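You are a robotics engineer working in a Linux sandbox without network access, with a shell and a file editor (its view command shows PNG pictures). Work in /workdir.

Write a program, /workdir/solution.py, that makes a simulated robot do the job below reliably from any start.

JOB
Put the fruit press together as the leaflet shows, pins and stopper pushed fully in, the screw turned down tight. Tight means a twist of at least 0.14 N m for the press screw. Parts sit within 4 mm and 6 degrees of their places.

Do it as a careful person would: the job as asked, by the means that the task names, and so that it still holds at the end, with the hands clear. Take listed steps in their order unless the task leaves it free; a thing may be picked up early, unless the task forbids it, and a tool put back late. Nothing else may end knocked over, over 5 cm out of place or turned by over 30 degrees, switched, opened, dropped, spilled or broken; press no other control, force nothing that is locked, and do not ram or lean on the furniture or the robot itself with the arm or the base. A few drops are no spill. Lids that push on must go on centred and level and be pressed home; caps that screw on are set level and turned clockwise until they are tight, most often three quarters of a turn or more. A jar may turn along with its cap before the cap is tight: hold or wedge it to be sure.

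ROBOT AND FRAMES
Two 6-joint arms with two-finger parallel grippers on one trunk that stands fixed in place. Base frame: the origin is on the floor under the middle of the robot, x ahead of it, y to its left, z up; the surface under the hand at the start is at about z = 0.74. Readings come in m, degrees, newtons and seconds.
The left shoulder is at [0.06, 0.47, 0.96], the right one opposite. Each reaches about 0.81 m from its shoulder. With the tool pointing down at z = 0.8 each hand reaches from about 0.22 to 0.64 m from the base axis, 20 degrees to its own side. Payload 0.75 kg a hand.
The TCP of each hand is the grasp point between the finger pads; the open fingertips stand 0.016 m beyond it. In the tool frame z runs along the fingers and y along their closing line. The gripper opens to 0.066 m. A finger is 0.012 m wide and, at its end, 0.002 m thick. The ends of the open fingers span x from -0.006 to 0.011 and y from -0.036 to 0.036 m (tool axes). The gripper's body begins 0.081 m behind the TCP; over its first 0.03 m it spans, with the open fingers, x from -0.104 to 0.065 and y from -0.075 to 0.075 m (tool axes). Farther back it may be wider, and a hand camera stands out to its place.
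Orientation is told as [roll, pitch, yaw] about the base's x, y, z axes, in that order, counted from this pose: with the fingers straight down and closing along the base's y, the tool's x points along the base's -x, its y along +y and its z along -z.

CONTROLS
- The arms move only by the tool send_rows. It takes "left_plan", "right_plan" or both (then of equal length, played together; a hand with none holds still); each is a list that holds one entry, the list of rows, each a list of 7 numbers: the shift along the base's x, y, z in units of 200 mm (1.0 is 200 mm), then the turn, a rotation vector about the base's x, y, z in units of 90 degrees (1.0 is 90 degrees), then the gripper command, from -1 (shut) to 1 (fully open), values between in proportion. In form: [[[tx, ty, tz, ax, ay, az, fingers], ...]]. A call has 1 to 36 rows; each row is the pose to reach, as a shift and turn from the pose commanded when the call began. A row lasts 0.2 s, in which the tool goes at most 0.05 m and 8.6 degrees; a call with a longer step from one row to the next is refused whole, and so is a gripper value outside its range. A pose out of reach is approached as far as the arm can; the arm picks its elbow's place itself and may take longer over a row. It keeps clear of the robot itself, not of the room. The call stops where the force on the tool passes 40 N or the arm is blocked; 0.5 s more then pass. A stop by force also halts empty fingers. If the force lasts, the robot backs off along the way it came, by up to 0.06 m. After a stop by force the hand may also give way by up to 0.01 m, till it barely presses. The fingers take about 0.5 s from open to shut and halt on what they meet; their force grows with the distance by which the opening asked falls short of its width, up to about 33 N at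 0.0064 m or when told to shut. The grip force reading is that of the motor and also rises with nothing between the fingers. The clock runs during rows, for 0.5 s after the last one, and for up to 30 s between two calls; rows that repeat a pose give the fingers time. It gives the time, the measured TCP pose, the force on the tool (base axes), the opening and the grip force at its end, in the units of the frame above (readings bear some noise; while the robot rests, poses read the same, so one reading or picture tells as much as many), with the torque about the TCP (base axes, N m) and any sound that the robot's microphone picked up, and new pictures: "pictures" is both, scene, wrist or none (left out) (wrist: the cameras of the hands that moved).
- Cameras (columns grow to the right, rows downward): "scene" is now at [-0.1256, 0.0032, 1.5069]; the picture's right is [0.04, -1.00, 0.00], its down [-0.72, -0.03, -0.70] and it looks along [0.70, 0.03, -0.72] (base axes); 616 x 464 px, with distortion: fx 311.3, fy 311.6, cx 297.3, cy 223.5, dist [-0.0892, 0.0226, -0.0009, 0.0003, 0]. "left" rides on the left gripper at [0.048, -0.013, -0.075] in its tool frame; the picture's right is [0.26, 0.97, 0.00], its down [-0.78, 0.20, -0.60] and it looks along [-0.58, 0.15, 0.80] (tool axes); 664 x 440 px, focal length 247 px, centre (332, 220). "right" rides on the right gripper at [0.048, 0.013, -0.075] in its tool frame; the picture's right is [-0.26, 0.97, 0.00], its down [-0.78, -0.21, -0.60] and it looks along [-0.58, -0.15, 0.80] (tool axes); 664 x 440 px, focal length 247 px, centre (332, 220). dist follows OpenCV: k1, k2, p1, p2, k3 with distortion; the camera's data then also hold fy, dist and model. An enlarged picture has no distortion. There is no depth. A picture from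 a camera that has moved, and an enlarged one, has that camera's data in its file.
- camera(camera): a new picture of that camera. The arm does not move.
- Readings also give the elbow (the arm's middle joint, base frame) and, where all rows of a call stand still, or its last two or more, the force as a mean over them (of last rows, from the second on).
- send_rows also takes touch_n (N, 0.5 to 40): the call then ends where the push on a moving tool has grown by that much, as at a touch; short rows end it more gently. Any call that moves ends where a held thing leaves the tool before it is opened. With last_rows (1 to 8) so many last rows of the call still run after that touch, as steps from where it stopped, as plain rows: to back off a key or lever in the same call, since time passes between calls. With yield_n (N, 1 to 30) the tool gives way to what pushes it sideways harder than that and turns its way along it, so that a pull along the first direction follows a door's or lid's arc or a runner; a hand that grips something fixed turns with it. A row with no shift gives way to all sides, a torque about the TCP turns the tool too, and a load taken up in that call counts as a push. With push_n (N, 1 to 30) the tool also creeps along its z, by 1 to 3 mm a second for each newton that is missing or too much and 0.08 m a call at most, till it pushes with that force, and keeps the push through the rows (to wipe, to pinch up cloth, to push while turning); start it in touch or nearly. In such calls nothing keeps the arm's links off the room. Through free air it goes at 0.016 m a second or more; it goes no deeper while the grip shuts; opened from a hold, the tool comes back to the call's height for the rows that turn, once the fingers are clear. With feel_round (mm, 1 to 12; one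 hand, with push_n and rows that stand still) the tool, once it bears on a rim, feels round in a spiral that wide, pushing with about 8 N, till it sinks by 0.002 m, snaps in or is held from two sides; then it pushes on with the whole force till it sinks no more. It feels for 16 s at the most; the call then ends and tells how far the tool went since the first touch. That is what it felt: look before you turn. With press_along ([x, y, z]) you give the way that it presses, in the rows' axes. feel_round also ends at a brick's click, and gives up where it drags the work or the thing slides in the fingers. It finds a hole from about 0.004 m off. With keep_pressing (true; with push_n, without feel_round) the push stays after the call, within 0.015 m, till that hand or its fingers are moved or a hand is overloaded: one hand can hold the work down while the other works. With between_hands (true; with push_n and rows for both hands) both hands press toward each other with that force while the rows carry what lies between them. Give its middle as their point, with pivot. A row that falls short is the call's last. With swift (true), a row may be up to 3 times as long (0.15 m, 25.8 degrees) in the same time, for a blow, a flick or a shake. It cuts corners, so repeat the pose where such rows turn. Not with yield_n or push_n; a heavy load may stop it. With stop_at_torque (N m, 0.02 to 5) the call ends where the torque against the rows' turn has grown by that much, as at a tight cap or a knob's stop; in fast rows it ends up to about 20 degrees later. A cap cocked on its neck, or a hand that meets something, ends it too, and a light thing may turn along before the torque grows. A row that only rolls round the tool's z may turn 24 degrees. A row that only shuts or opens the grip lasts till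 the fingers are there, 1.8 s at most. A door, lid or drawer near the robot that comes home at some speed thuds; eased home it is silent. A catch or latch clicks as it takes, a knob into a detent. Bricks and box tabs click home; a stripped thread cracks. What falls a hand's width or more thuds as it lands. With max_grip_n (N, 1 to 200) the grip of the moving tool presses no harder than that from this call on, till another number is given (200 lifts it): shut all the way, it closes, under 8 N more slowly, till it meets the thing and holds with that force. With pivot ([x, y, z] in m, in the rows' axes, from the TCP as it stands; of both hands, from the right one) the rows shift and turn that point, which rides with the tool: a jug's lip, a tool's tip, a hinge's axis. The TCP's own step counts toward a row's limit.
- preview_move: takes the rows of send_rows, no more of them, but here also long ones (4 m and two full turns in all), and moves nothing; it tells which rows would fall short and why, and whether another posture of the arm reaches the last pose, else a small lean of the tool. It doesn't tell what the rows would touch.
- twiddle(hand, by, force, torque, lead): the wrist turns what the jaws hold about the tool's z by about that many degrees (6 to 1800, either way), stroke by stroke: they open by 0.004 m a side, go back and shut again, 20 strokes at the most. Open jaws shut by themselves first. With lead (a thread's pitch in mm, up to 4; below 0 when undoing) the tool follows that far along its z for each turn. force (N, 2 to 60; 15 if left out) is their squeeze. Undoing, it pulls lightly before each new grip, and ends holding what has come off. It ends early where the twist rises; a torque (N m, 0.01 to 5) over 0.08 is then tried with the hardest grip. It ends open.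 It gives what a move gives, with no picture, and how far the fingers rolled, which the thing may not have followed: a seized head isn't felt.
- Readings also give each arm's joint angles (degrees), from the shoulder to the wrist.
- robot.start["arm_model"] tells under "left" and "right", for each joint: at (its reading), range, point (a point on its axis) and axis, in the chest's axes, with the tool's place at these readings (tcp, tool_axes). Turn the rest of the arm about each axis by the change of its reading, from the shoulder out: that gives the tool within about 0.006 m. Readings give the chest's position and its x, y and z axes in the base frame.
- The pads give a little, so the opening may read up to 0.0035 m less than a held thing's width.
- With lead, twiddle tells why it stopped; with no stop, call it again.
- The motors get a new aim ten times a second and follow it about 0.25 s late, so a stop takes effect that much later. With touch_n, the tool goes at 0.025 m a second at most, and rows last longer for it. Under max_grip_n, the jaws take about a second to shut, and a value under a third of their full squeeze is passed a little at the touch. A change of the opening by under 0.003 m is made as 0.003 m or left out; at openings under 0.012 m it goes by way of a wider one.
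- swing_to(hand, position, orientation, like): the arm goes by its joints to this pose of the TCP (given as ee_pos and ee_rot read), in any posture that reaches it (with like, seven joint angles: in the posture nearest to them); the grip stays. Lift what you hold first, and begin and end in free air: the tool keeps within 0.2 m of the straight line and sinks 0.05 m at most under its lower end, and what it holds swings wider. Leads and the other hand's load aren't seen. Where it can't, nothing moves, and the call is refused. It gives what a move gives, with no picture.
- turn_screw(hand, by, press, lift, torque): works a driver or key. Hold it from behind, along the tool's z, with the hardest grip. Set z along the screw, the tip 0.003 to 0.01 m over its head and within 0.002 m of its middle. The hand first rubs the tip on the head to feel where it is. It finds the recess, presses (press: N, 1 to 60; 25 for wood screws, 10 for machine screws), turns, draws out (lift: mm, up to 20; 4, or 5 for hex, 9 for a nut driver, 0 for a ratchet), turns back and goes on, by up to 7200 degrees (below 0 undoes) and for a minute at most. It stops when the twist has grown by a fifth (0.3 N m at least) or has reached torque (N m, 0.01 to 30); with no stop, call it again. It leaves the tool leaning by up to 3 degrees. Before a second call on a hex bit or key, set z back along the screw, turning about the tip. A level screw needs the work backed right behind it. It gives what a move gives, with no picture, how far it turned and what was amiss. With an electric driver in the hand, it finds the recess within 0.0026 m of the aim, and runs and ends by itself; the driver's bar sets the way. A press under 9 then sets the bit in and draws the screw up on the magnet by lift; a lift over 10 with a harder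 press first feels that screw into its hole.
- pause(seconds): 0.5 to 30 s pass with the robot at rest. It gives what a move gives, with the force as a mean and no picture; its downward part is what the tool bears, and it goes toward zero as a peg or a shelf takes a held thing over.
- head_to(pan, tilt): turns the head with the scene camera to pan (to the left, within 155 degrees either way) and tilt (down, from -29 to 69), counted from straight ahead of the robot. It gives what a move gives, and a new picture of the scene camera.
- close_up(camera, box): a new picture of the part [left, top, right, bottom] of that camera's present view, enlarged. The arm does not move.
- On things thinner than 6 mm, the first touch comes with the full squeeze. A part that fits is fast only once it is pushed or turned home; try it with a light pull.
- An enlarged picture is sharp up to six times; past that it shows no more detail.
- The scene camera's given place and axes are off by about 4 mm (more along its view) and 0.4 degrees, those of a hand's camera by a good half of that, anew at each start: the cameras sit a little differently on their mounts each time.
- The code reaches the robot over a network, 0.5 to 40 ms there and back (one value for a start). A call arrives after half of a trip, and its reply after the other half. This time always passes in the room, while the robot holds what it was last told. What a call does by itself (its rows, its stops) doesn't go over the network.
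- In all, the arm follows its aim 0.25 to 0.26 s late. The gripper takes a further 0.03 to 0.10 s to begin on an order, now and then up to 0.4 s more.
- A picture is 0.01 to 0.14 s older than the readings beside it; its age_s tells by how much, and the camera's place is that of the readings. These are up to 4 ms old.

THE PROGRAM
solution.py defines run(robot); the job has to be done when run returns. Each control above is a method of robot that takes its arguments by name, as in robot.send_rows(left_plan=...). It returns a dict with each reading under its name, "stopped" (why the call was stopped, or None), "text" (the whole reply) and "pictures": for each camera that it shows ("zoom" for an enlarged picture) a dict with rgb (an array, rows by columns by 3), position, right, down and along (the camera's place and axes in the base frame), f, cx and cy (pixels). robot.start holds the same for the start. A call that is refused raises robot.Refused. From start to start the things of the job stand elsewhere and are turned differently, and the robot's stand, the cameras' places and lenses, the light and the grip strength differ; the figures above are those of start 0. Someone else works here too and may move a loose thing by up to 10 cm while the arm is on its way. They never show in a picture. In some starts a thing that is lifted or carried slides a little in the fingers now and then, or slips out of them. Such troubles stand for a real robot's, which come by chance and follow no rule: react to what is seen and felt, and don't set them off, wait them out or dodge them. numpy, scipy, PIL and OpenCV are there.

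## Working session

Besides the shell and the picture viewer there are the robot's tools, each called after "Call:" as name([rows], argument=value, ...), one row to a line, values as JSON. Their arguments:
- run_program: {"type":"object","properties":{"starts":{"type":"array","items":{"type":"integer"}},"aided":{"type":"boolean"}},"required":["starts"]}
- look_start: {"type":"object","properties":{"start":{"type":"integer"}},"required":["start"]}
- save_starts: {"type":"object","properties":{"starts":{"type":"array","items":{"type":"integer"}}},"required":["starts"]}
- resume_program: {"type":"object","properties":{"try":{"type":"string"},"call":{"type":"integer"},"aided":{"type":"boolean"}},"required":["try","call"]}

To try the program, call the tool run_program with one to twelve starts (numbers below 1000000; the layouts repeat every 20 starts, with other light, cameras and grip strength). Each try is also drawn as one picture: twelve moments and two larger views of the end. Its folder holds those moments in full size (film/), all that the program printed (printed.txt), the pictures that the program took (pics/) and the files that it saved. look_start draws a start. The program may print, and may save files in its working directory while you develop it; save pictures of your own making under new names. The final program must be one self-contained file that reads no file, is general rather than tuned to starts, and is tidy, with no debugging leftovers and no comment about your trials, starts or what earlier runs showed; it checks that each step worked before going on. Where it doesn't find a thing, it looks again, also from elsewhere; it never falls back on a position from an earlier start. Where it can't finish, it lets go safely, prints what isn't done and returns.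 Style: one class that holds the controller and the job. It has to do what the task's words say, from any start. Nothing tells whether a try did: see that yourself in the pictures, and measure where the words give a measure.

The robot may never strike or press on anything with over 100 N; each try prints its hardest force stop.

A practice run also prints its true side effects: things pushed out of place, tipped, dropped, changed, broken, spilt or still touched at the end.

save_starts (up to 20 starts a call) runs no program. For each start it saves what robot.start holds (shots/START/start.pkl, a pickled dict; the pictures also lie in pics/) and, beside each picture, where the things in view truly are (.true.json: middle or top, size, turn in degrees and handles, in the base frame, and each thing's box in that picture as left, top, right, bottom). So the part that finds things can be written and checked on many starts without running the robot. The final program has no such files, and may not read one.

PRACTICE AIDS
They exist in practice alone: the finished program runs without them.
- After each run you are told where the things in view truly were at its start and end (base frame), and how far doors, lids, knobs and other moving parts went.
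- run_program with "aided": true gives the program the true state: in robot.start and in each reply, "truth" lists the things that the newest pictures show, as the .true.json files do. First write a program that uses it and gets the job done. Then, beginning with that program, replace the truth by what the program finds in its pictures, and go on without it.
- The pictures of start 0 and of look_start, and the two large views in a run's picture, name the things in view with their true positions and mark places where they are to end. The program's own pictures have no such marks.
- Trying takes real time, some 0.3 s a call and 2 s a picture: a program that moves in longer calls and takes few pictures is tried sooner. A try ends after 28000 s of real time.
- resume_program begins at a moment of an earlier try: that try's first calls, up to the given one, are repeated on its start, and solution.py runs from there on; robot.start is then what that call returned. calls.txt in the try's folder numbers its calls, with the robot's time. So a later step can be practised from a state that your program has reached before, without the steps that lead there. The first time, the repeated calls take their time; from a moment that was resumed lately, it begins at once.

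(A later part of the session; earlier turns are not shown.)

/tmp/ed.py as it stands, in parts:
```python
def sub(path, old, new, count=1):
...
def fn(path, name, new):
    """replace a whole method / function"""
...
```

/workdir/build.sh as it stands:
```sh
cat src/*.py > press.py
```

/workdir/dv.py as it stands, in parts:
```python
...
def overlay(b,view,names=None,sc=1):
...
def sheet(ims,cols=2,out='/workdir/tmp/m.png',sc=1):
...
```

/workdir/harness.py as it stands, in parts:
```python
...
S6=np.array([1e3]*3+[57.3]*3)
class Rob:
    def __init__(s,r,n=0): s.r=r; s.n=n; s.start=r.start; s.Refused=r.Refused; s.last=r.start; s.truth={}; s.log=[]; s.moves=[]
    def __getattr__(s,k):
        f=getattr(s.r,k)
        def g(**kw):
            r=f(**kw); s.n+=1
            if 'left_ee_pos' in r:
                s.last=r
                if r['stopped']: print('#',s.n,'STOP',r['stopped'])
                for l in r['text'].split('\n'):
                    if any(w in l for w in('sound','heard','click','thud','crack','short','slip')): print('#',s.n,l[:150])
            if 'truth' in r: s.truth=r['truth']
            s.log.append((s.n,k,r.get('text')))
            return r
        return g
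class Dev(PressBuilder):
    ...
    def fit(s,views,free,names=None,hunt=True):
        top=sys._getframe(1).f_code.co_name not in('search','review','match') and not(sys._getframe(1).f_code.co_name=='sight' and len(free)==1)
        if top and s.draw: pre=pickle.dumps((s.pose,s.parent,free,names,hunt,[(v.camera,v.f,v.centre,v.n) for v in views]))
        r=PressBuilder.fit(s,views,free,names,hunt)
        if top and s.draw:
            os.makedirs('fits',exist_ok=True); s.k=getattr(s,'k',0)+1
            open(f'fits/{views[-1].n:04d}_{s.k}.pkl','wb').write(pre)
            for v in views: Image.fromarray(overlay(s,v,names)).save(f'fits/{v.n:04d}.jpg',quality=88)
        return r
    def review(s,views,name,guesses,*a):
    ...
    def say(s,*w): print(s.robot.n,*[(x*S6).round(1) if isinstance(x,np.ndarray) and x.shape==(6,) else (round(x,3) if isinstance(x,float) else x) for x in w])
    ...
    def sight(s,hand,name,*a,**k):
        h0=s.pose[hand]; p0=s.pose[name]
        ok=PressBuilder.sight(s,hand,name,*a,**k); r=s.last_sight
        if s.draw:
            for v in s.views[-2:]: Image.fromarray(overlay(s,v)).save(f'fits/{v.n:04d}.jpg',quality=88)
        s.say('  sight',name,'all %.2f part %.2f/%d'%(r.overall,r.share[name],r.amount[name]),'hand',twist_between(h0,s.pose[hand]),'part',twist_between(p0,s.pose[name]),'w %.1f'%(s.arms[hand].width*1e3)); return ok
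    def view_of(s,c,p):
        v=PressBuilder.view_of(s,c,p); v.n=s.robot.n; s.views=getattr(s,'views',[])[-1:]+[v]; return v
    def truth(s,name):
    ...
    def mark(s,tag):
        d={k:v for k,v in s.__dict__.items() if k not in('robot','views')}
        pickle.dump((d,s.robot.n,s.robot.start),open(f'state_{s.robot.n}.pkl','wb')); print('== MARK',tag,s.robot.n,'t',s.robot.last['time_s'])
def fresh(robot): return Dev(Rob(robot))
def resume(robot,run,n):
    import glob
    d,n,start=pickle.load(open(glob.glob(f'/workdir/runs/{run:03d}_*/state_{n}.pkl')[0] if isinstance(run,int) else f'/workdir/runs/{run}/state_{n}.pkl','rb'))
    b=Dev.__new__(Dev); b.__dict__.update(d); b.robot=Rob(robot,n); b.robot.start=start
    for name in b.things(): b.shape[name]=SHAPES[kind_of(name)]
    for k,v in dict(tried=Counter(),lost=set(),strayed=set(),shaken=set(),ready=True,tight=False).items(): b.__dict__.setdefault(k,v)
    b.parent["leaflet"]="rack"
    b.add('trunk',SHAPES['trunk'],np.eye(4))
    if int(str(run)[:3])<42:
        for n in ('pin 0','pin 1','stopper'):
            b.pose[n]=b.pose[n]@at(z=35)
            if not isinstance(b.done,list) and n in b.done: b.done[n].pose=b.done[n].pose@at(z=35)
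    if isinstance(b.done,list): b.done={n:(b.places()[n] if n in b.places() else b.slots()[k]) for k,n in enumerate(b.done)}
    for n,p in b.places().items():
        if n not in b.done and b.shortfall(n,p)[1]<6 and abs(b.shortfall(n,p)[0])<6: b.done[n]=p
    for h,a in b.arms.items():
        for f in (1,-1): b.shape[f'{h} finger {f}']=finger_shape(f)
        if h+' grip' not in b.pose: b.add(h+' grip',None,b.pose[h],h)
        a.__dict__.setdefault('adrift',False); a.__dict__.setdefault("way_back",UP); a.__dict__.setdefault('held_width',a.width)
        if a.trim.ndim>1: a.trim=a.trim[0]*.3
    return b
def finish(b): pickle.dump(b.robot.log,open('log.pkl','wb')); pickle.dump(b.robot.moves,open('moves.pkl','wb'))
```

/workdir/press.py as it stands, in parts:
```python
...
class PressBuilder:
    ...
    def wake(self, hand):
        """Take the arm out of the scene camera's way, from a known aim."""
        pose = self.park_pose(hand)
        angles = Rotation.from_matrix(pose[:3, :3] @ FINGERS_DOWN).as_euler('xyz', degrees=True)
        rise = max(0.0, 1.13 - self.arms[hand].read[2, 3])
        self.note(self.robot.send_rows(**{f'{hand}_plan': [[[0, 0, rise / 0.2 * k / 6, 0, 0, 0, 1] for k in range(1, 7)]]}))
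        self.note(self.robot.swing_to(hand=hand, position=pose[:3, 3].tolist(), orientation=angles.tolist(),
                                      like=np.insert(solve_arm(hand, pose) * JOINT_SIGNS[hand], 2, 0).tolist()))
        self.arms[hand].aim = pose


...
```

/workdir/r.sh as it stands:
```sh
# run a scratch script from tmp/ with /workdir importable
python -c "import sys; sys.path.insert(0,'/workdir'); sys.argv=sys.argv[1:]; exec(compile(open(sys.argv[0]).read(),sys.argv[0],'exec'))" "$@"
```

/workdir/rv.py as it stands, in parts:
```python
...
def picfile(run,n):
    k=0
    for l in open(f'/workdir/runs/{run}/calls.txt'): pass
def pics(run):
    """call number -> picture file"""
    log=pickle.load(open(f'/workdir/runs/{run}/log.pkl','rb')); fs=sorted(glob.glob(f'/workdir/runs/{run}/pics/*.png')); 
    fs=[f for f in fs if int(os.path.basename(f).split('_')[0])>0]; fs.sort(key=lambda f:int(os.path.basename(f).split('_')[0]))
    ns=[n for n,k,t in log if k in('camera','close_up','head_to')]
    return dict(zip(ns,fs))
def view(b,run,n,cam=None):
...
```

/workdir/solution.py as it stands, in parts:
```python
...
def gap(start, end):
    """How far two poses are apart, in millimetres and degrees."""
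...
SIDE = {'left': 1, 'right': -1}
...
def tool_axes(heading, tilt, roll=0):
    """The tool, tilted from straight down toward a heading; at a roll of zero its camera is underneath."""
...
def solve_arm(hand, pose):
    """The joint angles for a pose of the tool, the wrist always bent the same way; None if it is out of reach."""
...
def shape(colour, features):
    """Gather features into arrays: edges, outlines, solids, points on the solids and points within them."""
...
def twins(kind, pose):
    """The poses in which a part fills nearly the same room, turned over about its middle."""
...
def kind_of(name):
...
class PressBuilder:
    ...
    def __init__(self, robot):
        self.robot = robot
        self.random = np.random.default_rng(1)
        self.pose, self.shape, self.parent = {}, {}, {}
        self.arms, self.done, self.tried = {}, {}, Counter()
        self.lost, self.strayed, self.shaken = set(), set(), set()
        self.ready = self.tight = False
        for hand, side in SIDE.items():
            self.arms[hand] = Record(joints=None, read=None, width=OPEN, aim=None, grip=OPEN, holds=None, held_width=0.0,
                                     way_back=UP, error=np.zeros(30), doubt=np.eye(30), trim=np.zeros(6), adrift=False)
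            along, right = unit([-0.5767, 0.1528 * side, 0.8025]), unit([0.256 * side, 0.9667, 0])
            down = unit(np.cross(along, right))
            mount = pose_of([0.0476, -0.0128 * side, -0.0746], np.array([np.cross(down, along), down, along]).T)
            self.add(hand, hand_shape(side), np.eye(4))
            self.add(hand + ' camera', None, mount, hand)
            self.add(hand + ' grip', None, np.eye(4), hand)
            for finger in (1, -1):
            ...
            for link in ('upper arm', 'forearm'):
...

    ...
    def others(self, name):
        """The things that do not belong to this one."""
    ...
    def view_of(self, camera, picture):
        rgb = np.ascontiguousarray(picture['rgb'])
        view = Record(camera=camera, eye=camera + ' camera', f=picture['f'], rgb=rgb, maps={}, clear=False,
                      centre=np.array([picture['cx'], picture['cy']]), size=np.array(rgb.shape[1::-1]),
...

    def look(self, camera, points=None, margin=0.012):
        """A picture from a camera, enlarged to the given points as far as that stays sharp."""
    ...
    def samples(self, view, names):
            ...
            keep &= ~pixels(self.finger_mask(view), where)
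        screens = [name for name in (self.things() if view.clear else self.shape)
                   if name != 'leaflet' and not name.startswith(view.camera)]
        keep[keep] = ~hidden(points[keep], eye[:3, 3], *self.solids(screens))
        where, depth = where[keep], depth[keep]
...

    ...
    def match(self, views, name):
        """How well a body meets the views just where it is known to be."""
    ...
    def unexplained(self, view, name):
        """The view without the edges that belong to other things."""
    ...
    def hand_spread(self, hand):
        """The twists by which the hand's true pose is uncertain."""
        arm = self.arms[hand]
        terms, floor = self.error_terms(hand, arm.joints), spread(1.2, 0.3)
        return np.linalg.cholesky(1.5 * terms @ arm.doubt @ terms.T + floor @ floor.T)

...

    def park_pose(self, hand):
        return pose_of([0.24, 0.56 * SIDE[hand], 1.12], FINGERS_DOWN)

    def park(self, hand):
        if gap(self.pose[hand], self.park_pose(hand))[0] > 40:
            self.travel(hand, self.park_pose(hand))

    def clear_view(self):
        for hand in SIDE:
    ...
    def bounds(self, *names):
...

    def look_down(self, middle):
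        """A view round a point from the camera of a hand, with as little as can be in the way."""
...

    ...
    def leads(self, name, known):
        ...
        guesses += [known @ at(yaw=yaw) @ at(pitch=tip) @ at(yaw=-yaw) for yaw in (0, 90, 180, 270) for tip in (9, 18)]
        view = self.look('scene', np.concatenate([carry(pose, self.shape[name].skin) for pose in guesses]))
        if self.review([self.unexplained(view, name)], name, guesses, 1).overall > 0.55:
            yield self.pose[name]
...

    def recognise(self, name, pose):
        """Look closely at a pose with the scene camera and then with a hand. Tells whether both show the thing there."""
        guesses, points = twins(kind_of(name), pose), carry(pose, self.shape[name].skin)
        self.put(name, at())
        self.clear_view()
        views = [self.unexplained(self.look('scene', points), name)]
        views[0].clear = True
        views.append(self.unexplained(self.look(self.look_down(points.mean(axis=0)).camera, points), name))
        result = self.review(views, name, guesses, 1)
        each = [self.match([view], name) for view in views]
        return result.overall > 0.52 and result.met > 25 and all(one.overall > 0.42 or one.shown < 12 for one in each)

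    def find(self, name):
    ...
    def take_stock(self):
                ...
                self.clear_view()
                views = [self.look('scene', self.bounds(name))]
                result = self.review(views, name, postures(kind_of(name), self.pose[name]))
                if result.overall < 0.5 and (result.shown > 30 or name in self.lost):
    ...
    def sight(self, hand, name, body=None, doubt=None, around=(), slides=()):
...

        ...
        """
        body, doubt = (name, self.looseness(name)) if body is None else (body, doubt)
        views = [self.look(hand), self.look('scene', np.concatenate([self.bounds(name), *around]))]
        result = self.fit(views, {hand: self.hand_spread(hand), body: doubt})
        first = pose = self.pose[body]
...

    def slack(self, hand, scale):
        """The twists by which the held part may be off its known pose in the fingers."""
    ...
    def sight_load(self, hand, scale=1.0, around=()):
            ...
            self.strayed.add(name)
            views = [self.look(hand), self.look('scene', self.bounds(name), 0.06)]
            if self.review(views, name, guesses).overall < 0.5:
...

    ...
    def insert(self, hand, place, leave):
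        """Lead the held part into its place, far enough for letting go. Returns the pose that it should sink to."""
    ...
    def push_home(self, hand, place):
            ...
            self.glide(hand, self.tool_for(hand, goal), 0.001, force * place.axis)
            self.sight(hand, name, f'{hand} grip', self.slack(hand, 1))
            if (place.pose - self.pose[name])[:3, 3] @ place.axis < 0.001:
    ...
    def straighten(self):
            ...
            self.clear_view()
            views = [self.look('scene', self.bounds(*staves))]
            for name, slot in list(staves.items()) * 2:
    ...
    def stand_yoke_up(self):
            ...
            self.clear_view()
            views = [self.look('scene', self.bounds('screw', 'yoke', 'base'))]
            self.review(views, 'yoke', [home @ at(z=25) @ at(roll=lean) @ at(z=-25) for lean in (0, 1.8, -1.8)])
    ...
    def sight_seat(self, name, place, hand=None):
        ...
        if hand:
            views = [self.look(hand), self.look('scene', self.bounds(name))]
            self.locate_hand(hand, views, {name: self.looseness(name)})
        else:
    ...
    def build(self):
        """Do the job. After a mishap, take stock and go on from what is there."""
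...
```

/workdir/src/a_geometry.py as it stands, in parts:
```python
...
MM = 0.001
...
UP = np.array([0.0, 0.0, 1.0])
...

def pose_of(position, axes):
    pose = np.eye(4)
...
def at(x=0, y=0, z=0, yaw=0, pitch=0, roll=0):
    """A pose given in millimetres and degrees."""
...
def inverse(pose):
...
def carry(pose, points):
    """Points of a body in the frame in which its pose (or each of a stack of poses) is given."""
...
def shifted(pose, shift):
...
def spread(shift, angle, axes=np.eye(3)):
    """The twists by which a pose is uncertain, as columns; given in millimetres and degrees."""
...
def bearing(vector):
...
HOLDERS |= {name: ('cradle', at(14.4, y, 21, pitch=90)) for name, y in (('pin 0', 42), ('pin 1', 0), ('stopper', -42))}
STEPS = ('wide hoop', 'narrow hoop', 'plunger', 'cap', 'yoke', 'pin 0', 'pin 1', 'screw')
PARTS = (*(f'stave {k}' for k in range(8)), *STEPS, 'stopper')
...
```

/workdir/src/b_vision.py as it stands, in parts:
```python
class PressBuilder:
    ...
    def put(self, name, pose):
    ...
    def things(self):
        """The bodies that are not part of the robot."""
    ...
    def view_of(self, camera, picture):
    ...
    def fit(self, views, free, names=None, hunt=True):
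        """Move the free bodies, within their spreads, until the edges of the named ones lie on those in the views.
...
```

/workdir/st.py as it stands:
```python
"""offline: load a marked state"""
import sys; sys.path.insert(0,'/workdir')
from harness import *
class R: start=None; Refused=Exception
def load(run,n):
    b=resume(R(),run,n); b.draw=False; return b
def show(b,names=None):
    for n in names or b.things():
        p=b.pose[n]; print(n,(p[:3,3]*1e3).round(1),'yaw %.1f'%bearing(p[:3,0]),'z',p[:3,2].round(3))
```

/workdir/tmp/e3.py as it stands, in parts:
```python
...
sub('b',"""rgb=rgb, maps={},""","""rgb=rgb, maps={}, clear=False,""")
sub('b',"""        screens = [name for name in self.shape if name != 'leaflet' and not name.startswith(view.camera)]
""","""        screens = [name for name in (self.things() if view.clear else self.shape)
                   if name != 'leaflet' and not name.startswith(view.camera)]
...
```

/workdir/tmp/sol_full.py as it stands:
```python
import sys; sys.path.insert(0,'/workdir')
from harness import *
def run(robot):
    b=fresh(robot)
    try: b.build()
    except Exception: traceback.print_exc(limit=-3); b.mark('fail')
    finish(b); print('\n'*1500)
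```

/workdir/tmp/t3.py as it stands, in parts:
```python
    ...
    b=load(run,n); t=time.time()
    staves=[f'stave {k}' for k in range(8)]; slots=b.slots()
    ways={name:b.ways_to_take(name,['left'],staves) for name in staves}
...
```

View /workdir/tmp/m.png

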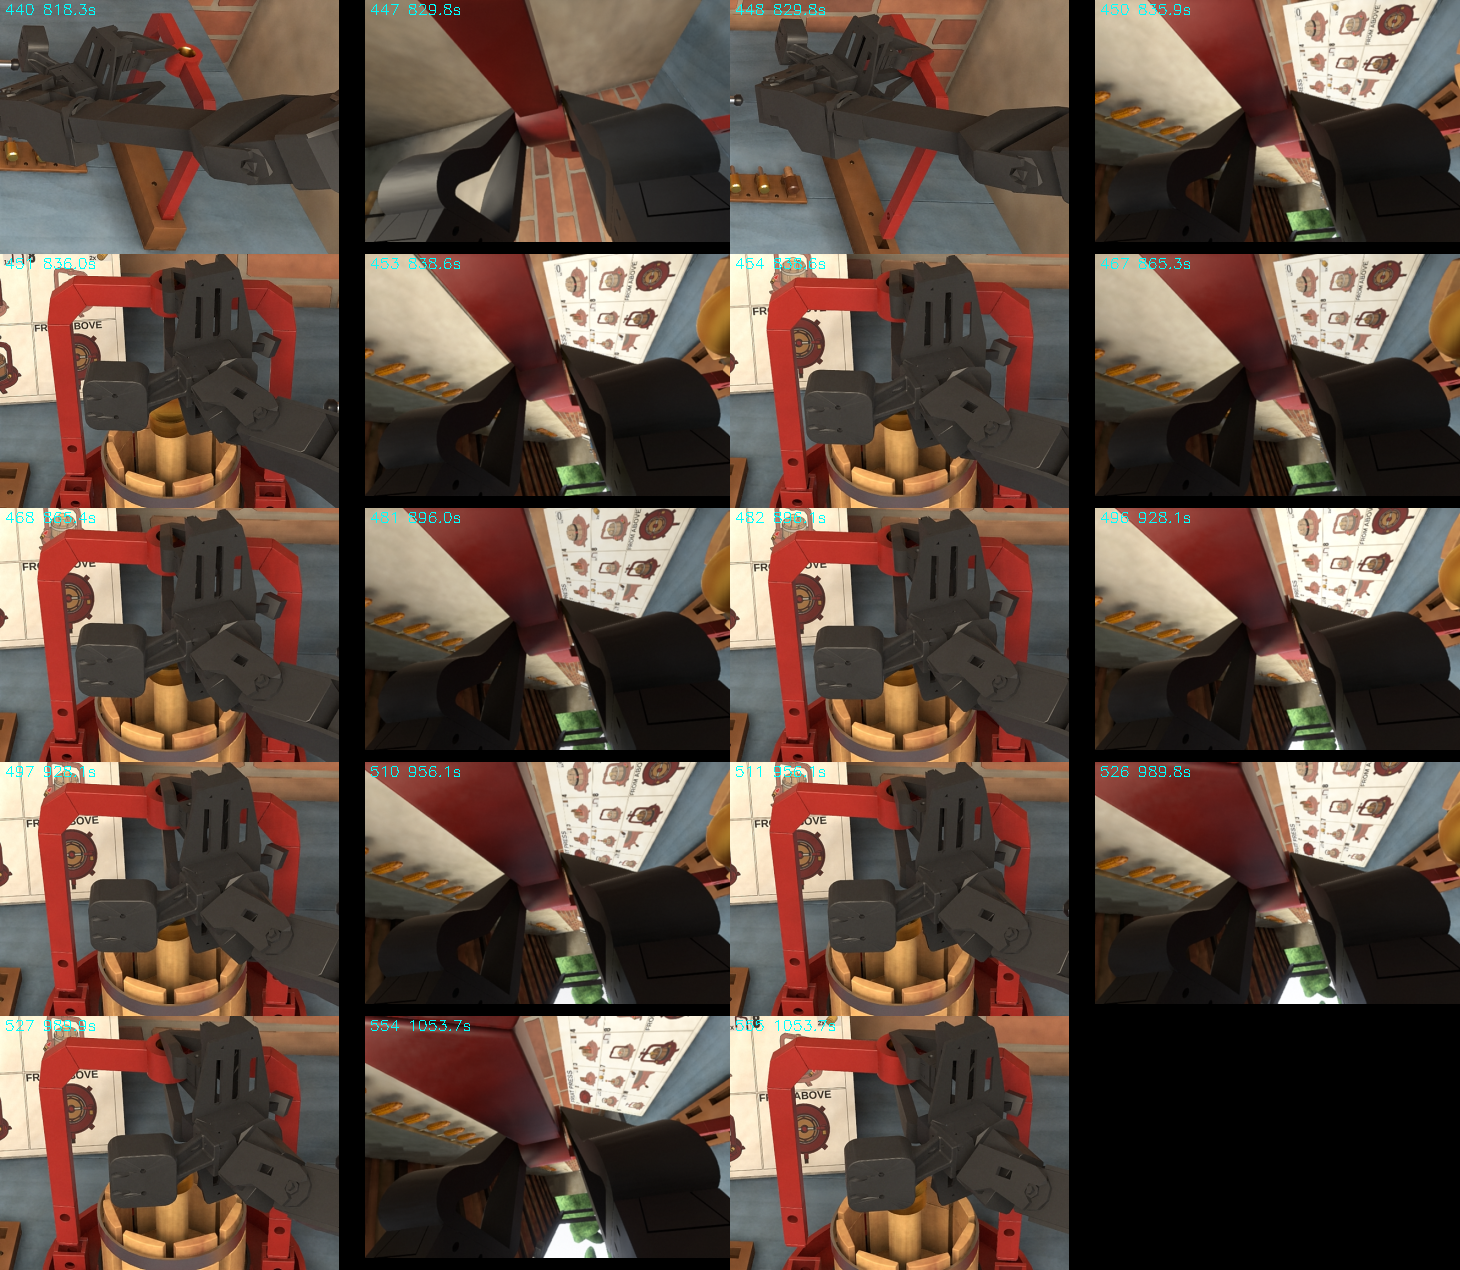

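```bash
cd /workdir; for d in runs/03[78]_* runs/042_*; do f=$d/printed.txt; if grep -q ">> yoke" $f; then echo "== $d $(grep '>> yoke' $f | head -1 | cut -c1-100)"; sed -n '/>> yoke/,/seat yoke\|Mishap/p' $f | grep -E "settled|pressed|rubbed| in |Mishap" | awk '{printf "%s ", substr($2,1,1)} END {print ""}'; fi; done; sed -n '/>> yoke/,/seat yoke\|Mishap/p' runs/042_start52/printed.txt | cut -c1-150 | head -60
```

```text
== runs/038_start40 381 >> yoke right 0.0 [  0.    0.  211.6] [-0.42  0.91 -0.  ] 0.0
s p i 
== runs/038_start41 403 >> yoke right 0.0 [  0.    0.  211.6] [-0.42  0.91 -0.  ] 0.0
s p i 
== runs/038_start43 890 >> yoke right 0.029 [  0.    0.  211.6] [-0.42  0.91 -0.  ] 0.0
s p i 
== runs/038_start44 418 >> yoke right 0.005 [  0.    0.  211.6] [-0.42  0.91 -0.  ] 0.0
s p p p s p p p s p p p s p p p s p p p s p p p s p p p s p p p s p p p s p p p s p p p s p p p t 
== runs/042_start45 445 >> yoke right 0.0 [  0.    0.  211.6] [-0.42  0.91 -0.  ] 0.0
s p i 
== runs/042_start47 378 >> yoke right 0.002 [  0.    0.  211.6] [-0.42  0.91 -0.  ] 0.0
s p i 
== runs/042_start51 441 >> yoke right 0.0 [  0.    0.  211.6] [-0.42  0.91 -0.  ] 0.0
s p p r r s p p r r i 
== runs/042_start52 418 >> yoke right 0.0 [  0.    0.  211.6] [-0.42  0.91 -0.  ] 0.0
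s p p r i 
418 >> yoke right 0.0 [  0.    0.  211.6] [-0.42  0.91 -0.  ] 0.0
422   sight yoke all 0.84 part 0.90/278 hand [-0.1  0.   0.7  0.3  0.1 -0. ] part [-0.2 -0.4 -0.2 -0.  -0.  -0. ] w 52.1
425 slid 0 [ 0.7 -0.4 13.7 -0.3 -0.2 -0. ]
426 slid 0 [ 1.5  0.1 32.2 -0.2 -0.3 -0.1]
427 slid 0 [ 1.4  0.1 55.5 -0.1 -0.4 -0.1]
429   sight yoke all 0.80 part 0.81/193 hand [ 1.3 -0.3 -0.7 -0.1 -0.  -0.1] part [ 1.7 -1.7 -0.6 -0.3 -0.3  0.2] w 26.0
429 leave 0.007 0.05
432   sight yoke all 0.73 part 0.79/238 hand [ 0.2 -0.2 -0.1 -0.1 -0.1 -0.2] part [ 0.4 -0.7 -0.  -0.1 -0.1 -0.3] w 26.0
435   sight yoke all 0.73 part 0.80/236 hand [ 0.3 -0.2 -0.3  0.1  0.1 -0. ] part [-0.2  0.1 -0.3  0.1  0.1 -0.1] w 26.0
435 settled True [ 0.5  0.   2.2 -0.1  0.2 -0.1]
436 pressed [ 1.9  0.5  0.1  0.1 -0.3 -0.4]
437 pressed [ 1.6  0.6  0.   0.2 -0.3 -0.1]
438 rubbed [  0.2  -1.3 -12.5  -0.5   0.3  -0. ]
439 slid 0 [  0.5  -0.6 -27.6  -0.4   0.1  -0.2]
440 slid 0 [  0.5  -0.3 -48.5  -0.2  -0.2   0.1]
442   sight yoke all 0.72 part 0.83/223 hand [ 1.9  0.6 -1.2  0.1  0.2  0.1] part [ 0.1 -0.1 -1.1 -0.2  0.5  0.2] w 26.0
442 in 50.0 [  0.7  -0.3 -49.7  -0.3   0.3   0.3]
446 << seat yoke share 0.73 short -0.2 aside 1.4 lean 0.3
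```

```bash
cd /workdir; cat > tmp/t4.py <<'E'
from rv import *
run='044_start53'
calls=[l.split() for l in open(f'runs/{run}/calls.txt')]
ns=[int(c[0]) for c in calls if c[3] in('camera','close_up','head_to')]
fs=sorted([f for f in glob.glob(f'runs/{run}/pics/*.png') if int(os.path.basename(f).split('_')[0])>0],key=lambda f:int(os.path.basename(f).split('_')[0]))
F=dict(zip(ns,fs))
b=load('042_start52',446)
def V(n,cam='scene'):
    d=json.load(open(F[n][:-3]+'json')); d['rgb']=np.array(Image.open(F[n]).convert('RGB')); v=b.view_of(cam,d); v.clear=True; return v,d
v,d=V(5); l,_,r=np.linalg.svd(np.array([d['right'],d['down'],d['along']]).T); b.pose['scene camera']=pose_of(d['position'],l@r)
ch=at(585,50,740)@inverse(b.pose['base'])
for n in b.things():
    if n!='trunk': b.pose[n]=ch@b.pose[n]
home=b.pose['yoke']; b.put('yoke',at())
views=[V(n)[0] for n in (432,433,434)]
N=['base','rack','stand','block','cradle','wide hoop','narrow hoop','plunger']+[f'stave {k}' for k in range(8)]
for _ in range(3): r=b.fit(views,{'scene camera':spread(4,.4)},N)
print(r.overall)
ims=[]
pose=shifted(home,0.075*UP)
for n in (451,454,468,482,497,511,527,555):
    v=V(n)[0]; best=None
    for dz in (52,57,62,75):
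      for k in range(2):
        b.put('yoke',shifted(home,dz*MM*UP))
        r=b.fit([v],{'yoke':spread(3,(1,1,2.5))},['yoke'])
        if best is None or r.evidence>best[0]: best=(r.evidence,b.pose['yoke'],r.overall)
    b.put('yoke',best[1]); p=inverse(b.pose['base'])@best[1]
    feet=carry(p,np.array([(.098,0,0),(-.098,0,0)]))*1e3
    print(n,'%.2f'%best[2],feet.round(1).tolist(),'yaw %.1f'%bearing(p[:3,0]),p[:3,2].round(3))
    ims.append(overlay(b,v,['yoke','base']))
sheet(ims[:4],2)
E
sh r.sh tmp/t4.py
```

```text
0.7718086991775646
451 0.55 [[-1.5, 94.8, 96.5], [-2.7, -101.2, 96.6]] yaw 89.7 [0. 0. 1.]
454 0.54 [[-3.6, 97.0, 76.4], [-4.7, -99.0, 76.3]] yaw 89.7 [ 0. -0.  1.]
468 0.54 [[2.4, 97.8, 76.2], [-4.5, -98.1, 75.1]] yaw 88.0 [ 0.   -0.01  1.  ]
482 0.56 [[1.3, 97.0, 77.0], [-3.1, -99.0, 76.8]] yaw 88.7 [-0. -0.  1.]
497 0.56 [[2.0, 100.3, 79.9], [-4.7, -95.6, 78.4]] yaw 88.0 [ 0.   -0.01  1.  ]
511 0.55 [[4.8, 97.0, 79.3], [-6.6, -98.6, 78.5]] yaw 86.7 [ 0. -0.  1.]
527 0.53 [[2.2, 97.8, 79.6], [-5.8, -98.0, 79.6]] yaw 87.7 [0. 0. 1.]
555 0.51 [[5.0, 101.9, 100.3], [-2.7, -94.0, 97.7]] yaw 87.8 [-0.02 -0.01  1.  ]
```

View /workdir/tmp/m.png

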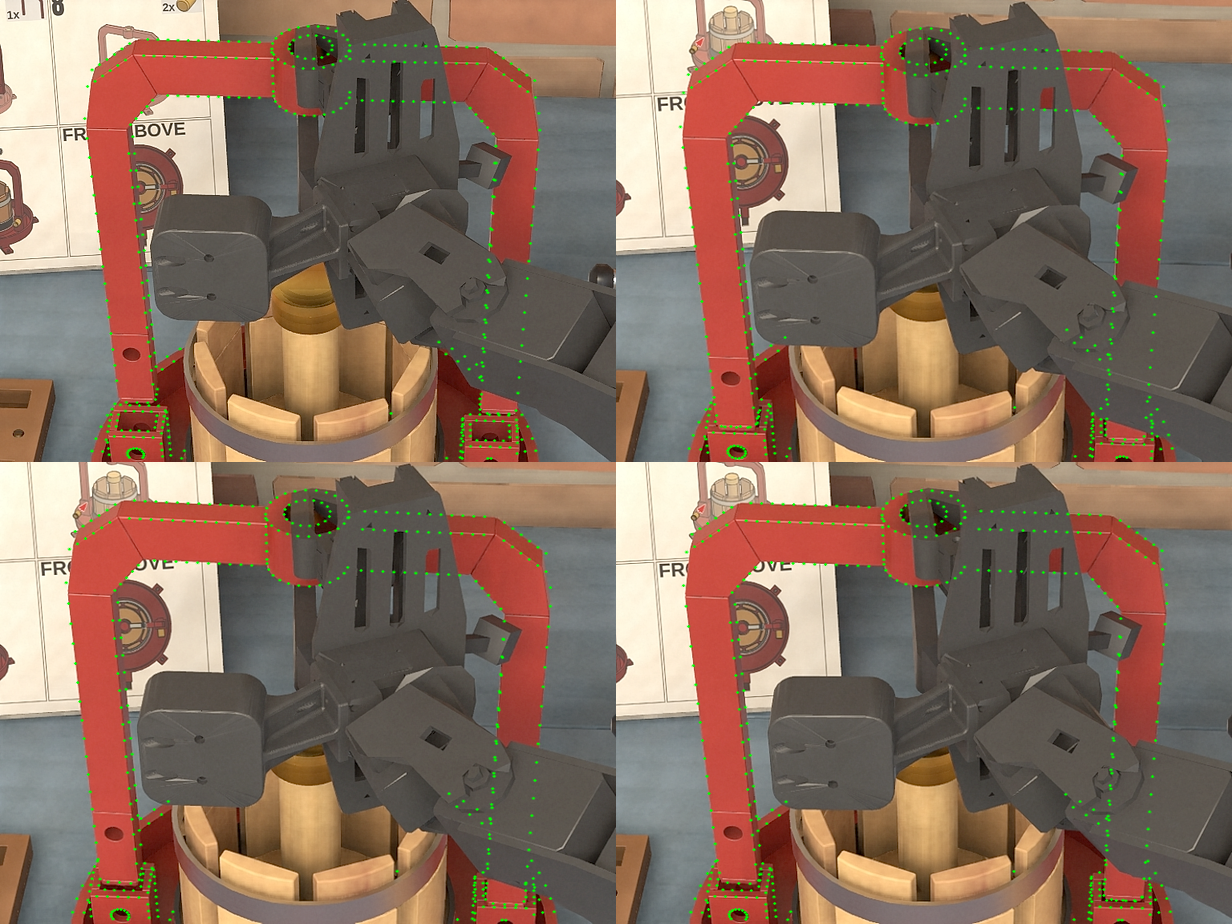

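```bash
cd /workdir; cat > tmp/e4.py <<'E'
from ed import *
sub('b',"rgb=rgb, maps={}, clear=False,","rgb=rgb, maps={},")
sub('b',"""        screens = [name for name in (self.things() if view.clear else self.shape)
                   if name != 'leaflet' and not name.startswith(view.camera)]
""","""        screens = [name for name in self.shape if name != 'leaflet' and not name.startswith(view.camera)]
""")
sub('b',"trim=np.zeros(6), adrift=False)","trim=np.zeros(6), adrift=False,\n                                     post=None)")
sub('d','''        arm = self.arms[hand]
        poses = []
''','''        arm = self.arms[hand]
        poses, arm.post = [], None
''')
fn('d','park_pose','''
    def park_pose(self, hand):
        """Where a hand is out of the way and has the table in view."""
        return pose_of([0.24, 0.56 * SIDE[hand], 1.12], tool_axes(-60 * SIDE[hand], 10))

    def is_parked(self, hand):
        return max(np.divide(gap(self.pose[hand], self.park_pose(hand)), (40, 15))) < 1
''')
sub('d',"if gap(self.pose[hand], self.park_pose(hand))[0] > 40:","if not self.is_parked(hand):")
sub('e','''    def look_down(''','''    def watch(self, name, points=None):
        """Close views of a thing, or of these points, from the scene camera and from the hands that are parked."""
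        points = self.bounds(name) if points is None else points
        views = [self.look('scene', points)]
        for hand, arm in self.arms.items():
            if not self.is_parked(hand):
                continue
            if arm.post is not None:
                self.put(hand, arm.post)
            elif self.fit([self.look(hand)], {hand: 1.5 * self.hand_spread(hand)}, self.others(name)).overall < 0.45:
                continue
            views.append(self.look(hand, points))
            r = self.fit(views[-1:], {hand: spread(0.3, 0.08)}, self.others(name))
            self.say('    watch', hand, '%.2f/%d' % (r.overall, r.shown))
            arm.post = self.pose[hand]
        return views

    def look_down(''')
fn('e','recognise','''
    def recognise(self, name, pose):
        """Look closely at a pose from several sides. Tells whether all views that should show the thing there do so."""
        points = carry(pose, self.shape[name].skin)
        self.put(name, at())
        hand = self.look_down(points.mean(axis=0)).camera
        views = [self.unexplained(view, name) for view in (self.look(hand, points), *self.watch(name, points))]
        result = self.review(views, name, twins(kind_of(name), pose), 1)
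        each = [self.match([view], name) for view in views]
        self.say('recognise', name, result.overall, result.met, *['%.2f/%d' % (one.overall, one.shown) for one in each], self.pose[name][:3, 3], self.pose[name][:3, 2])
        return result.overall > 0.5 and result.met > 25 and all(one.overall > 0.35 or one.shown < 20 for one in each)
''')
sub('e',"views = [self.look('scene', self.bounds(name))]\n                result","views = self.watch(name)\n                result")
sub('e','''        view = self.look('scene', np.concatenate([carry(pose, self.shape[name].skin) for pose in guesses]))
        if self.review([self.unexplained(view, name)], name, guesses, 1).overall > 0.55:''','''        views = self.watch(name, np.concatenate([carry(pose, self.shape[name].skin) for pose in guesses]))
        if self.review([self.unexplained(view, name) for view in views], name, guesses, 1).overall > 0.45:''')
sub('f',"""        views = [self.look(hand), self.look('scene', np.concatenate([self.bounds(name), *around]))]
""","""        points = np.concatenate([self.bounds(name), *around])
        views = [self.look(hand), *(self.watch(name, points) if around or name in self.strayed else [self.look('scene', points)])]
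""")
sub('f',"self.sight(hand, name, f'{hand} grip', self.slack(hand, 1))","self.sight(hand, name, f'{hand} grip', self.slack(hand, 1), [self.bounds(name)])")
sub('f',"views = [self.look(hand), self.look('scene', self.bounds(name), 0.06)]","views = [self.look(hand), *self.watch(name, np.concatenate([carry(pose, self.shape[name].skin) for pose in guesses]))]")
sub('g',"views = [self.look('scene', self.bounds(*staves))]","views = self.watch('plunger', self.bounds(*staves))")
sub('g',"views = [self.look('scene', self.bounds('screw', 'yoke', 'base'))]","views = self.watch('yoke', self.bounds('screw', 'yoke', 'base'))")
sub('g',"""            views = [self.look(hand), self.look('scene', self.bounds(name))]
""","""            views = [self.look(hand), *self.watch(name)]
""")
sub('g',"""            views = [self.look('scene', self.bounds(name))]
""","""            views = self.watch(name)
""")
E
sh r.sh tmp/e4.py; sh build.sh
python - <<'E'
s=open('/workdir/harness.py').read()
s=s.replace("not in('search','review','match')","not in('search','review','match','watch')")
s=s.replace("for v in s.views[-2:]:","for v in s.views:")
s=s.replace("        h0=s.pose[hand]; p0=s.pose[name]\n","        h0=s.pose[hand]; p0=s.pose[name]; s.views=[]\n")
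s=s.replace("s.views=getattr(s,'views',[])[-1:]+[v]","s.views=getattr(s,'views',[])[-3:]+[v]")
s=s.replace("a.__dict__.setdefault('adrift',False);","a.__dict__.setdefault('adrift',False); a.__dict__.setdefault('post',None);")
s=s.replace("            r=f(**kw); s.n+=1\n","            if time.process_time()-s.t0>LIMIT: raise TimeUp()\n            r=f(**kw); s.n+=1\n")
s=s.replace("s.log=[];","s.t0=time.process_time(); s.log=[];")
s=s.replace("class Rob:","LIMIT=700\nclass TimeUp(Exception): pass\nclass Rob:")
s=s.replace("'t',s.robot.last['time_s'])","'t',s.robot.last['time_s'],'cpu %d'%(time.process_time()-s.robot.t0))")
open('/workdir/harness.py','w').write(s)
E
cp tmp/sol_full.py solution.py; cat > tmp/t5.py <<'E'
from st import *
b=load('042_start52',446)
for h in SIDE: print(solve_arm(h,b.park_pose(h)))
E
sh r.sh tmp/t5.py
```

```text
[ 36.42 -28.49 106.05 -10.22 103.36  94.14]
[-36.42 -28.49 106.05  10.22 103.36 -94.14]
```

Call:
run_program(starts=[53])

```text
start 53: the program ran to its end; ended at 1477 s after 858 calls; force stops 0; side effects: none; picture: runs/045_start53/film.png
truly, at the start (base frame, m): basket stave middle [0.6, 0.441, 0.801], turned -90.0 degrees; basket stave middle [0.6, 0.377, 0.801], turned -90.0 degrees; basket stave middle [0.6, 0.313, 0.801], turned -90.0 degrees; basket stave middle [0.6, 0.249, 0.801], turned -90.0 degrees; basket stave middle [0.66, 0.441, 0.801], turned -90.0 degrees; basket stave middle [0.66, 0.377, 0.801], turned -90.0 degrees; basket stave middle [0.66, 0.313, 0.801], turned -90.0 degrees; basket stave middle [0.66, 0.249, 0.801], turned -90.0 degrees; wide black hoop middle [0.392, 0.257, 0.753], turned -85.0 degrees; narrow bright hoop middle [0.37, 0.434, 0.748], turned -82.0 degrees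; press plunger middle [0.502, -0.147, 0.807], turned -90.0 degrees; thrust cap middle [0.419, -0.257, 0.75], turned -53.0 degrees; press yoke middle [0.565, -0.385, 0.856], turned 0.0 degrees; yoke pin middle [0.601, -0.213, 0.761], turned -90.0 degrees; yoke pin middle [0.601, -0.255, 0.761], turned -90.0 degrees; spout stopper middle [0.601, -0.297, 0.761], turned -90.0 degrees
truly, at the end (base frame, m): basket stave middle [0.562, -0.007, 0.821], turned 158.0 degrees; basket stave middle [0.529, 0.074, 0.821], turned 67.0 degrees; basket stave middle [0.562, 0.106, 0.821], turned 23.0 degrees; basket stave middle [0.641, 0.074, 0.821], turned -67.0 degrees; basket stave middle [0.528, 0.026, 0.822], turned 113.0 degrees; basket stave middle [0.608, 0.106, 0.822], turned -22.0 degrees; basket stave middle [0.642, 0.026, 0.821], turned -113.0 degrees; basket stave middle [0.608, -0.006, 0.821], turned -157.0 degrees; wide black hoop middle [0.585, 0.05, 0.789], turned 97.0 degrees; narrow bright hoop middle [0.585, 0.05, 0.86], turned 8.0 degrees; press plunger middle [0.585, 0.05, 0.843], turned -29.0 degrees; thrust cap middle [0.585, 0.051, 0.909], turned 67.0 degrees; press yoke middle [0.585, 0.05, 0.876], turned 90.0 degrees; yoke pin middle [0.572, -0.048, 0.799], turned -89.0 degrees; yoke pin middle [0.572, 0.148, 0.799], turned -95.0 degrees; spout stopper middle [0.433, 0.05, 0.772], turned -90.0 degrees
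1/53 hand [-0.1 -0.1  0.4  0.1  0.1 -0. ] part [-0.1 -0.2  0.4  0.  -0.1 -0.2] w 16.5
835 settled False [-3.9 -1.1  0.   0.2  0.2  0.4]
836 pressed [ 4.4 -0.5  0.1 -0.2 -0.   0.1]
837 slid 0 [14.1 -0.9  1.  -0.2  0.1  0.1]
838 slid 0 [23.7 -0.1  0.4 -0.1  0.1 -0.3]
841     watch left 0.79/221
841   sight stopper all 0.76 part 0.57/40 hand [ 0.2  0.4 -0.6 -0.  -0.  -0.2] part [ 0.2  0.3 -0.6 -0.  -0.2 -0.3] w 16.5
841 in 24.0 [23.9  0.2 -0.2 -0.1 -0.1 -0.5]
845     watch left 0.73/314
845   sight stopper all 0.72 part 0.55/40 hand [ 0.3  0.3 -0.  -0.1 -0.   0. ] part [ 0.3  0.3  0.1 -0.1 -0.2  0. ] w 16.5
845 pushed 5 [-0.  -0.  -0.  -0.  -0.2 -0.2]
850     watch left 0.73/321
852     watch right 0.62/374
852 << seat stopper None share 0.69 short 0.5 aside 0.2 lean 2.5
== MARK stopper 852 t 1474.7 cpu 354
855 glance trunk 0.00/0 stave 3 0.59/36 screw 0.45/37 leaflet 0.00/0
857     watch left 0.68/297
858     watch right 0.64/289
858 stock screw 0.692 295.436
The press is put together.
```

```bash
cd /workdir; f=runs/045_start53/printed.txt; grep watch $f | awk '{print $3,$4}' | tr '\n' ' ' | sed 's/left /L/g; s/right /R/g' | cut -c1-1200; echo; grep -E "<< seat|leans|yoke off|poke [a-z]|stock" $f | cut -c1-110; cat ins.py | head -30; python ins.py 045
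```

```text
R0.86/766 R0.86/761 R0.85/728 R0.85/774 R0.87/838 R0.88/838 R0.86/826 R0.87/858 R0.83/911 R0.84/841 R0.83/814 R0.83/903 R0.82/790 R0.81/752 R0.80/745 R0.81/750 R0.81/744 R0.82/815 R0.78/678 R0.79/659 R0.76/652 R0.78/747 R0.76/747 R0.77/725 R0.78/713 R0.77/792 R0.76/692 R0.72/658 R0.72/641 R0.74/680 R0.74/787 R0.74/741 R0.72/726 R0.73/803 L0.76/963 R0.77/797 R0.75/505 R0.74/540 R0.74/558 R0.67/787 L0.66/583 R0.70/776 L0.69/575 R0.76/844 L0.71/585 R0.76/813 L0.00/0 R0.74/822 R0.75/508 R0.73/558 R0.74/588 R0.75/758 L0.76/938 R0.78/934 L0.77/336 L0.75/346 L0.75/724 L0.74/844 L0.74/526 L0.76/507 L0.74/506 L0.75/587 L0.72/718 L0.74/695 L0.76/730 L0.75/794 L0.73/728 L0.74/753 L0.74/763 L0.72/775 L0.73/805 R0.63/776 L0.67/615 L0.62/21 R0.00/0 R0.63/464 R0.62/473 R0.64/480 R0.65/491 L0.74/683 R0.64/490 L0.67/85 L0.65/112 L0.68/131 L0.64/174 L0.00/0 R0.74/820 L0.00/0 R0.73/832 L0.00/0 L0.00/0 R0.59/636 R0.60/709 L0.72/682 R0.60/701 L0.73/185 L0.75/198 L0.79/221 L0.73/314 L0.73/321 R0.62/374 L0.68/297 R0.64/289 

74 << seat stave 3 left share 0.88 short -0.0 aside 0.7 lean 0.1
108 << seat stave 5 left share 0.66 short -0.2 aside 0.9 lean 0.5
138 << seat stave 1 left share 0.85 short -0.2 aside 0.5 lean 0.6
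178 << seat stave 2 left share 0.84 short -0.3 aside 0.7 lean 0.5
209 << seat stave 7 left share 0.80 short -0.1 aside 0.2 lean 0.1
240 << seat stave 6 left share 0.82 short -0.3 aside 0.4 lean 0.4
273 << seat stave 0 left share 0.70 short 0.0 aside 0.5 lean 0.3
306 << seat stave 4 left share 0.78 short 0.4 aside 0.8 lean 0.3
314 leans [ 0.14 -0.07  0.41  0.44 -0.05  0.31 -0.22  0.22]
346 << seat wide hoop left share 0.76 short -0.0 aside 0.3 lean 0.3
354 stock stave 3 0.767 155.691
357 stock stave 6 0.726 142.155
360 leans [ -0.12  -0.13   0.43   0.16  -0.01 -10.35  -0.18   0.15]
360 poke stave 6 2.667 left [ 0.56 -0.44 -0.71] 22.0
374 leans [ 0.06 -0.15  0.38  0.02  0.04  0.51 -0.11  0.12]
403 << seat narrow hoop left share 0.83 short 0.7 aside 0.5 lean 0.1
411 leans [ 0.06 -0.12  0.33  0.48  0.02  0.47 -0.1   0.39]
450 << seat plunger right share 0.75 short 0.3 aside 0.6 lean 0.4
486 << seat cap right share 0.56 short -1.4 aside 0.2 lean 0.9
526 << seat yoke right share 0.84 short -0.1 aside 1.0 lean 0.2
567 << seat pin 0 None share 0.77 short 1.3 aside 0.1 lean 4.0
636 << seat pin 1 None share 0.81 short 1.3 aside 0.7 lean 4.6
673 << seat screw right share 0.68 short -0.1 aside 0.4 lean 0.2
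763 yoke off -5.796
763 poke yoke 3.132 left [-0.02 -0.97 -0.26] 12.0
776 yoke off 0.46
795 << seat pin 0 None share 0.82 short 1.5 aside 0.6 lean 4.7
812 << seat pin 1 None share 0.79 short 1.6 aside 0.9 lean 4.8
852 << seat stopper None share 0.69 short 0.5 aside 0.2 lean 2.5
858 stock screw 0.692 295.436
"""attempts per insertion: ins.py glob"""
import sys,glob,re,collections
out=collections.defaultdict(list)
for f in sorted(sum((glob.glob(f'/workdir/runs/{g}*/printed.txt') for g in sys.argv[1:]),[])):
    name=None;k=0;i=0
    for l in open(f):
        m=re.search(r'>> ([a-z ]+?)( \d)? (left|right)',l)
        if m: name=m[1]+(m[2] if m[1]=='pin' else '');k=0
        if name=='stave' and m: name='stave#%d'%i
        if 'MARK stave' in l: i+=1
        if ' settled ' in l: k+=1
        if name and ('<< seat' in l or 'does not go in' in l) and k: out[name].append(str(k)+('!' if 'does not' in l else '')); k=0
for n,v in out.items(): print(n,*v)
stave#0 1
stave#1 1
stave#2 1
stave#3 2
stave#4 1
stave#5 1
stave#6 1
stave#7 1
wide hoop 1
narrow hoop 1
plunger 1
cap 1
yoke 1
pin 0 1
pin 1 1
screw 1
stopper 1
```

```bash
cd /workdir; python - <<'E'
from ed import *
sub('d',"tool_axes(-60 * SIDE[hand], 10)","tool_axes(-60 * SIDE[hand], 3)")
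E
sh build.sh
cat > tmp/sol_full.py <<'E'
import sys; sys.path.insert(0,'/workdir')
from harness import *
def run(robot):
    out=sys.stdout; sys.stdout=open('out.txt','w',buffering=1)
    b=fresh(robot)
    try: b.build()
    except Exception: traceback.print_exc(limit=-3,file=sys.stdout); b.mark('fail')
    finish(b); sys.stdout=out
E
cp tmp/sol_full.py solution.py
cat > sm.sh <<'E'
# summary of a batch: sh sm.sh 037 [width] [lines]
for d in /workdir/runs/$1_*; do [ -f $d/out.txt ] && cp $d/out.txt $d/printed.txt; echo "== $(basename $d) last: $(grep MARK $d/printed.txt | tail -1)"; grep -E "Mishap|STOP|Not done|put together|Error|TimeUp|^# |poke [a-z]|recognise" $d/printed.txt | grep -v "^# [13] " | sed 's/stopped in row//; s/; the commanded pose.*//; s/(the readings are.*//; s/out of reach, approached as far as the arm can//' | cut -c1-${2:-130} | head -${3:-12}; done
E
```

```text
(no output)
```

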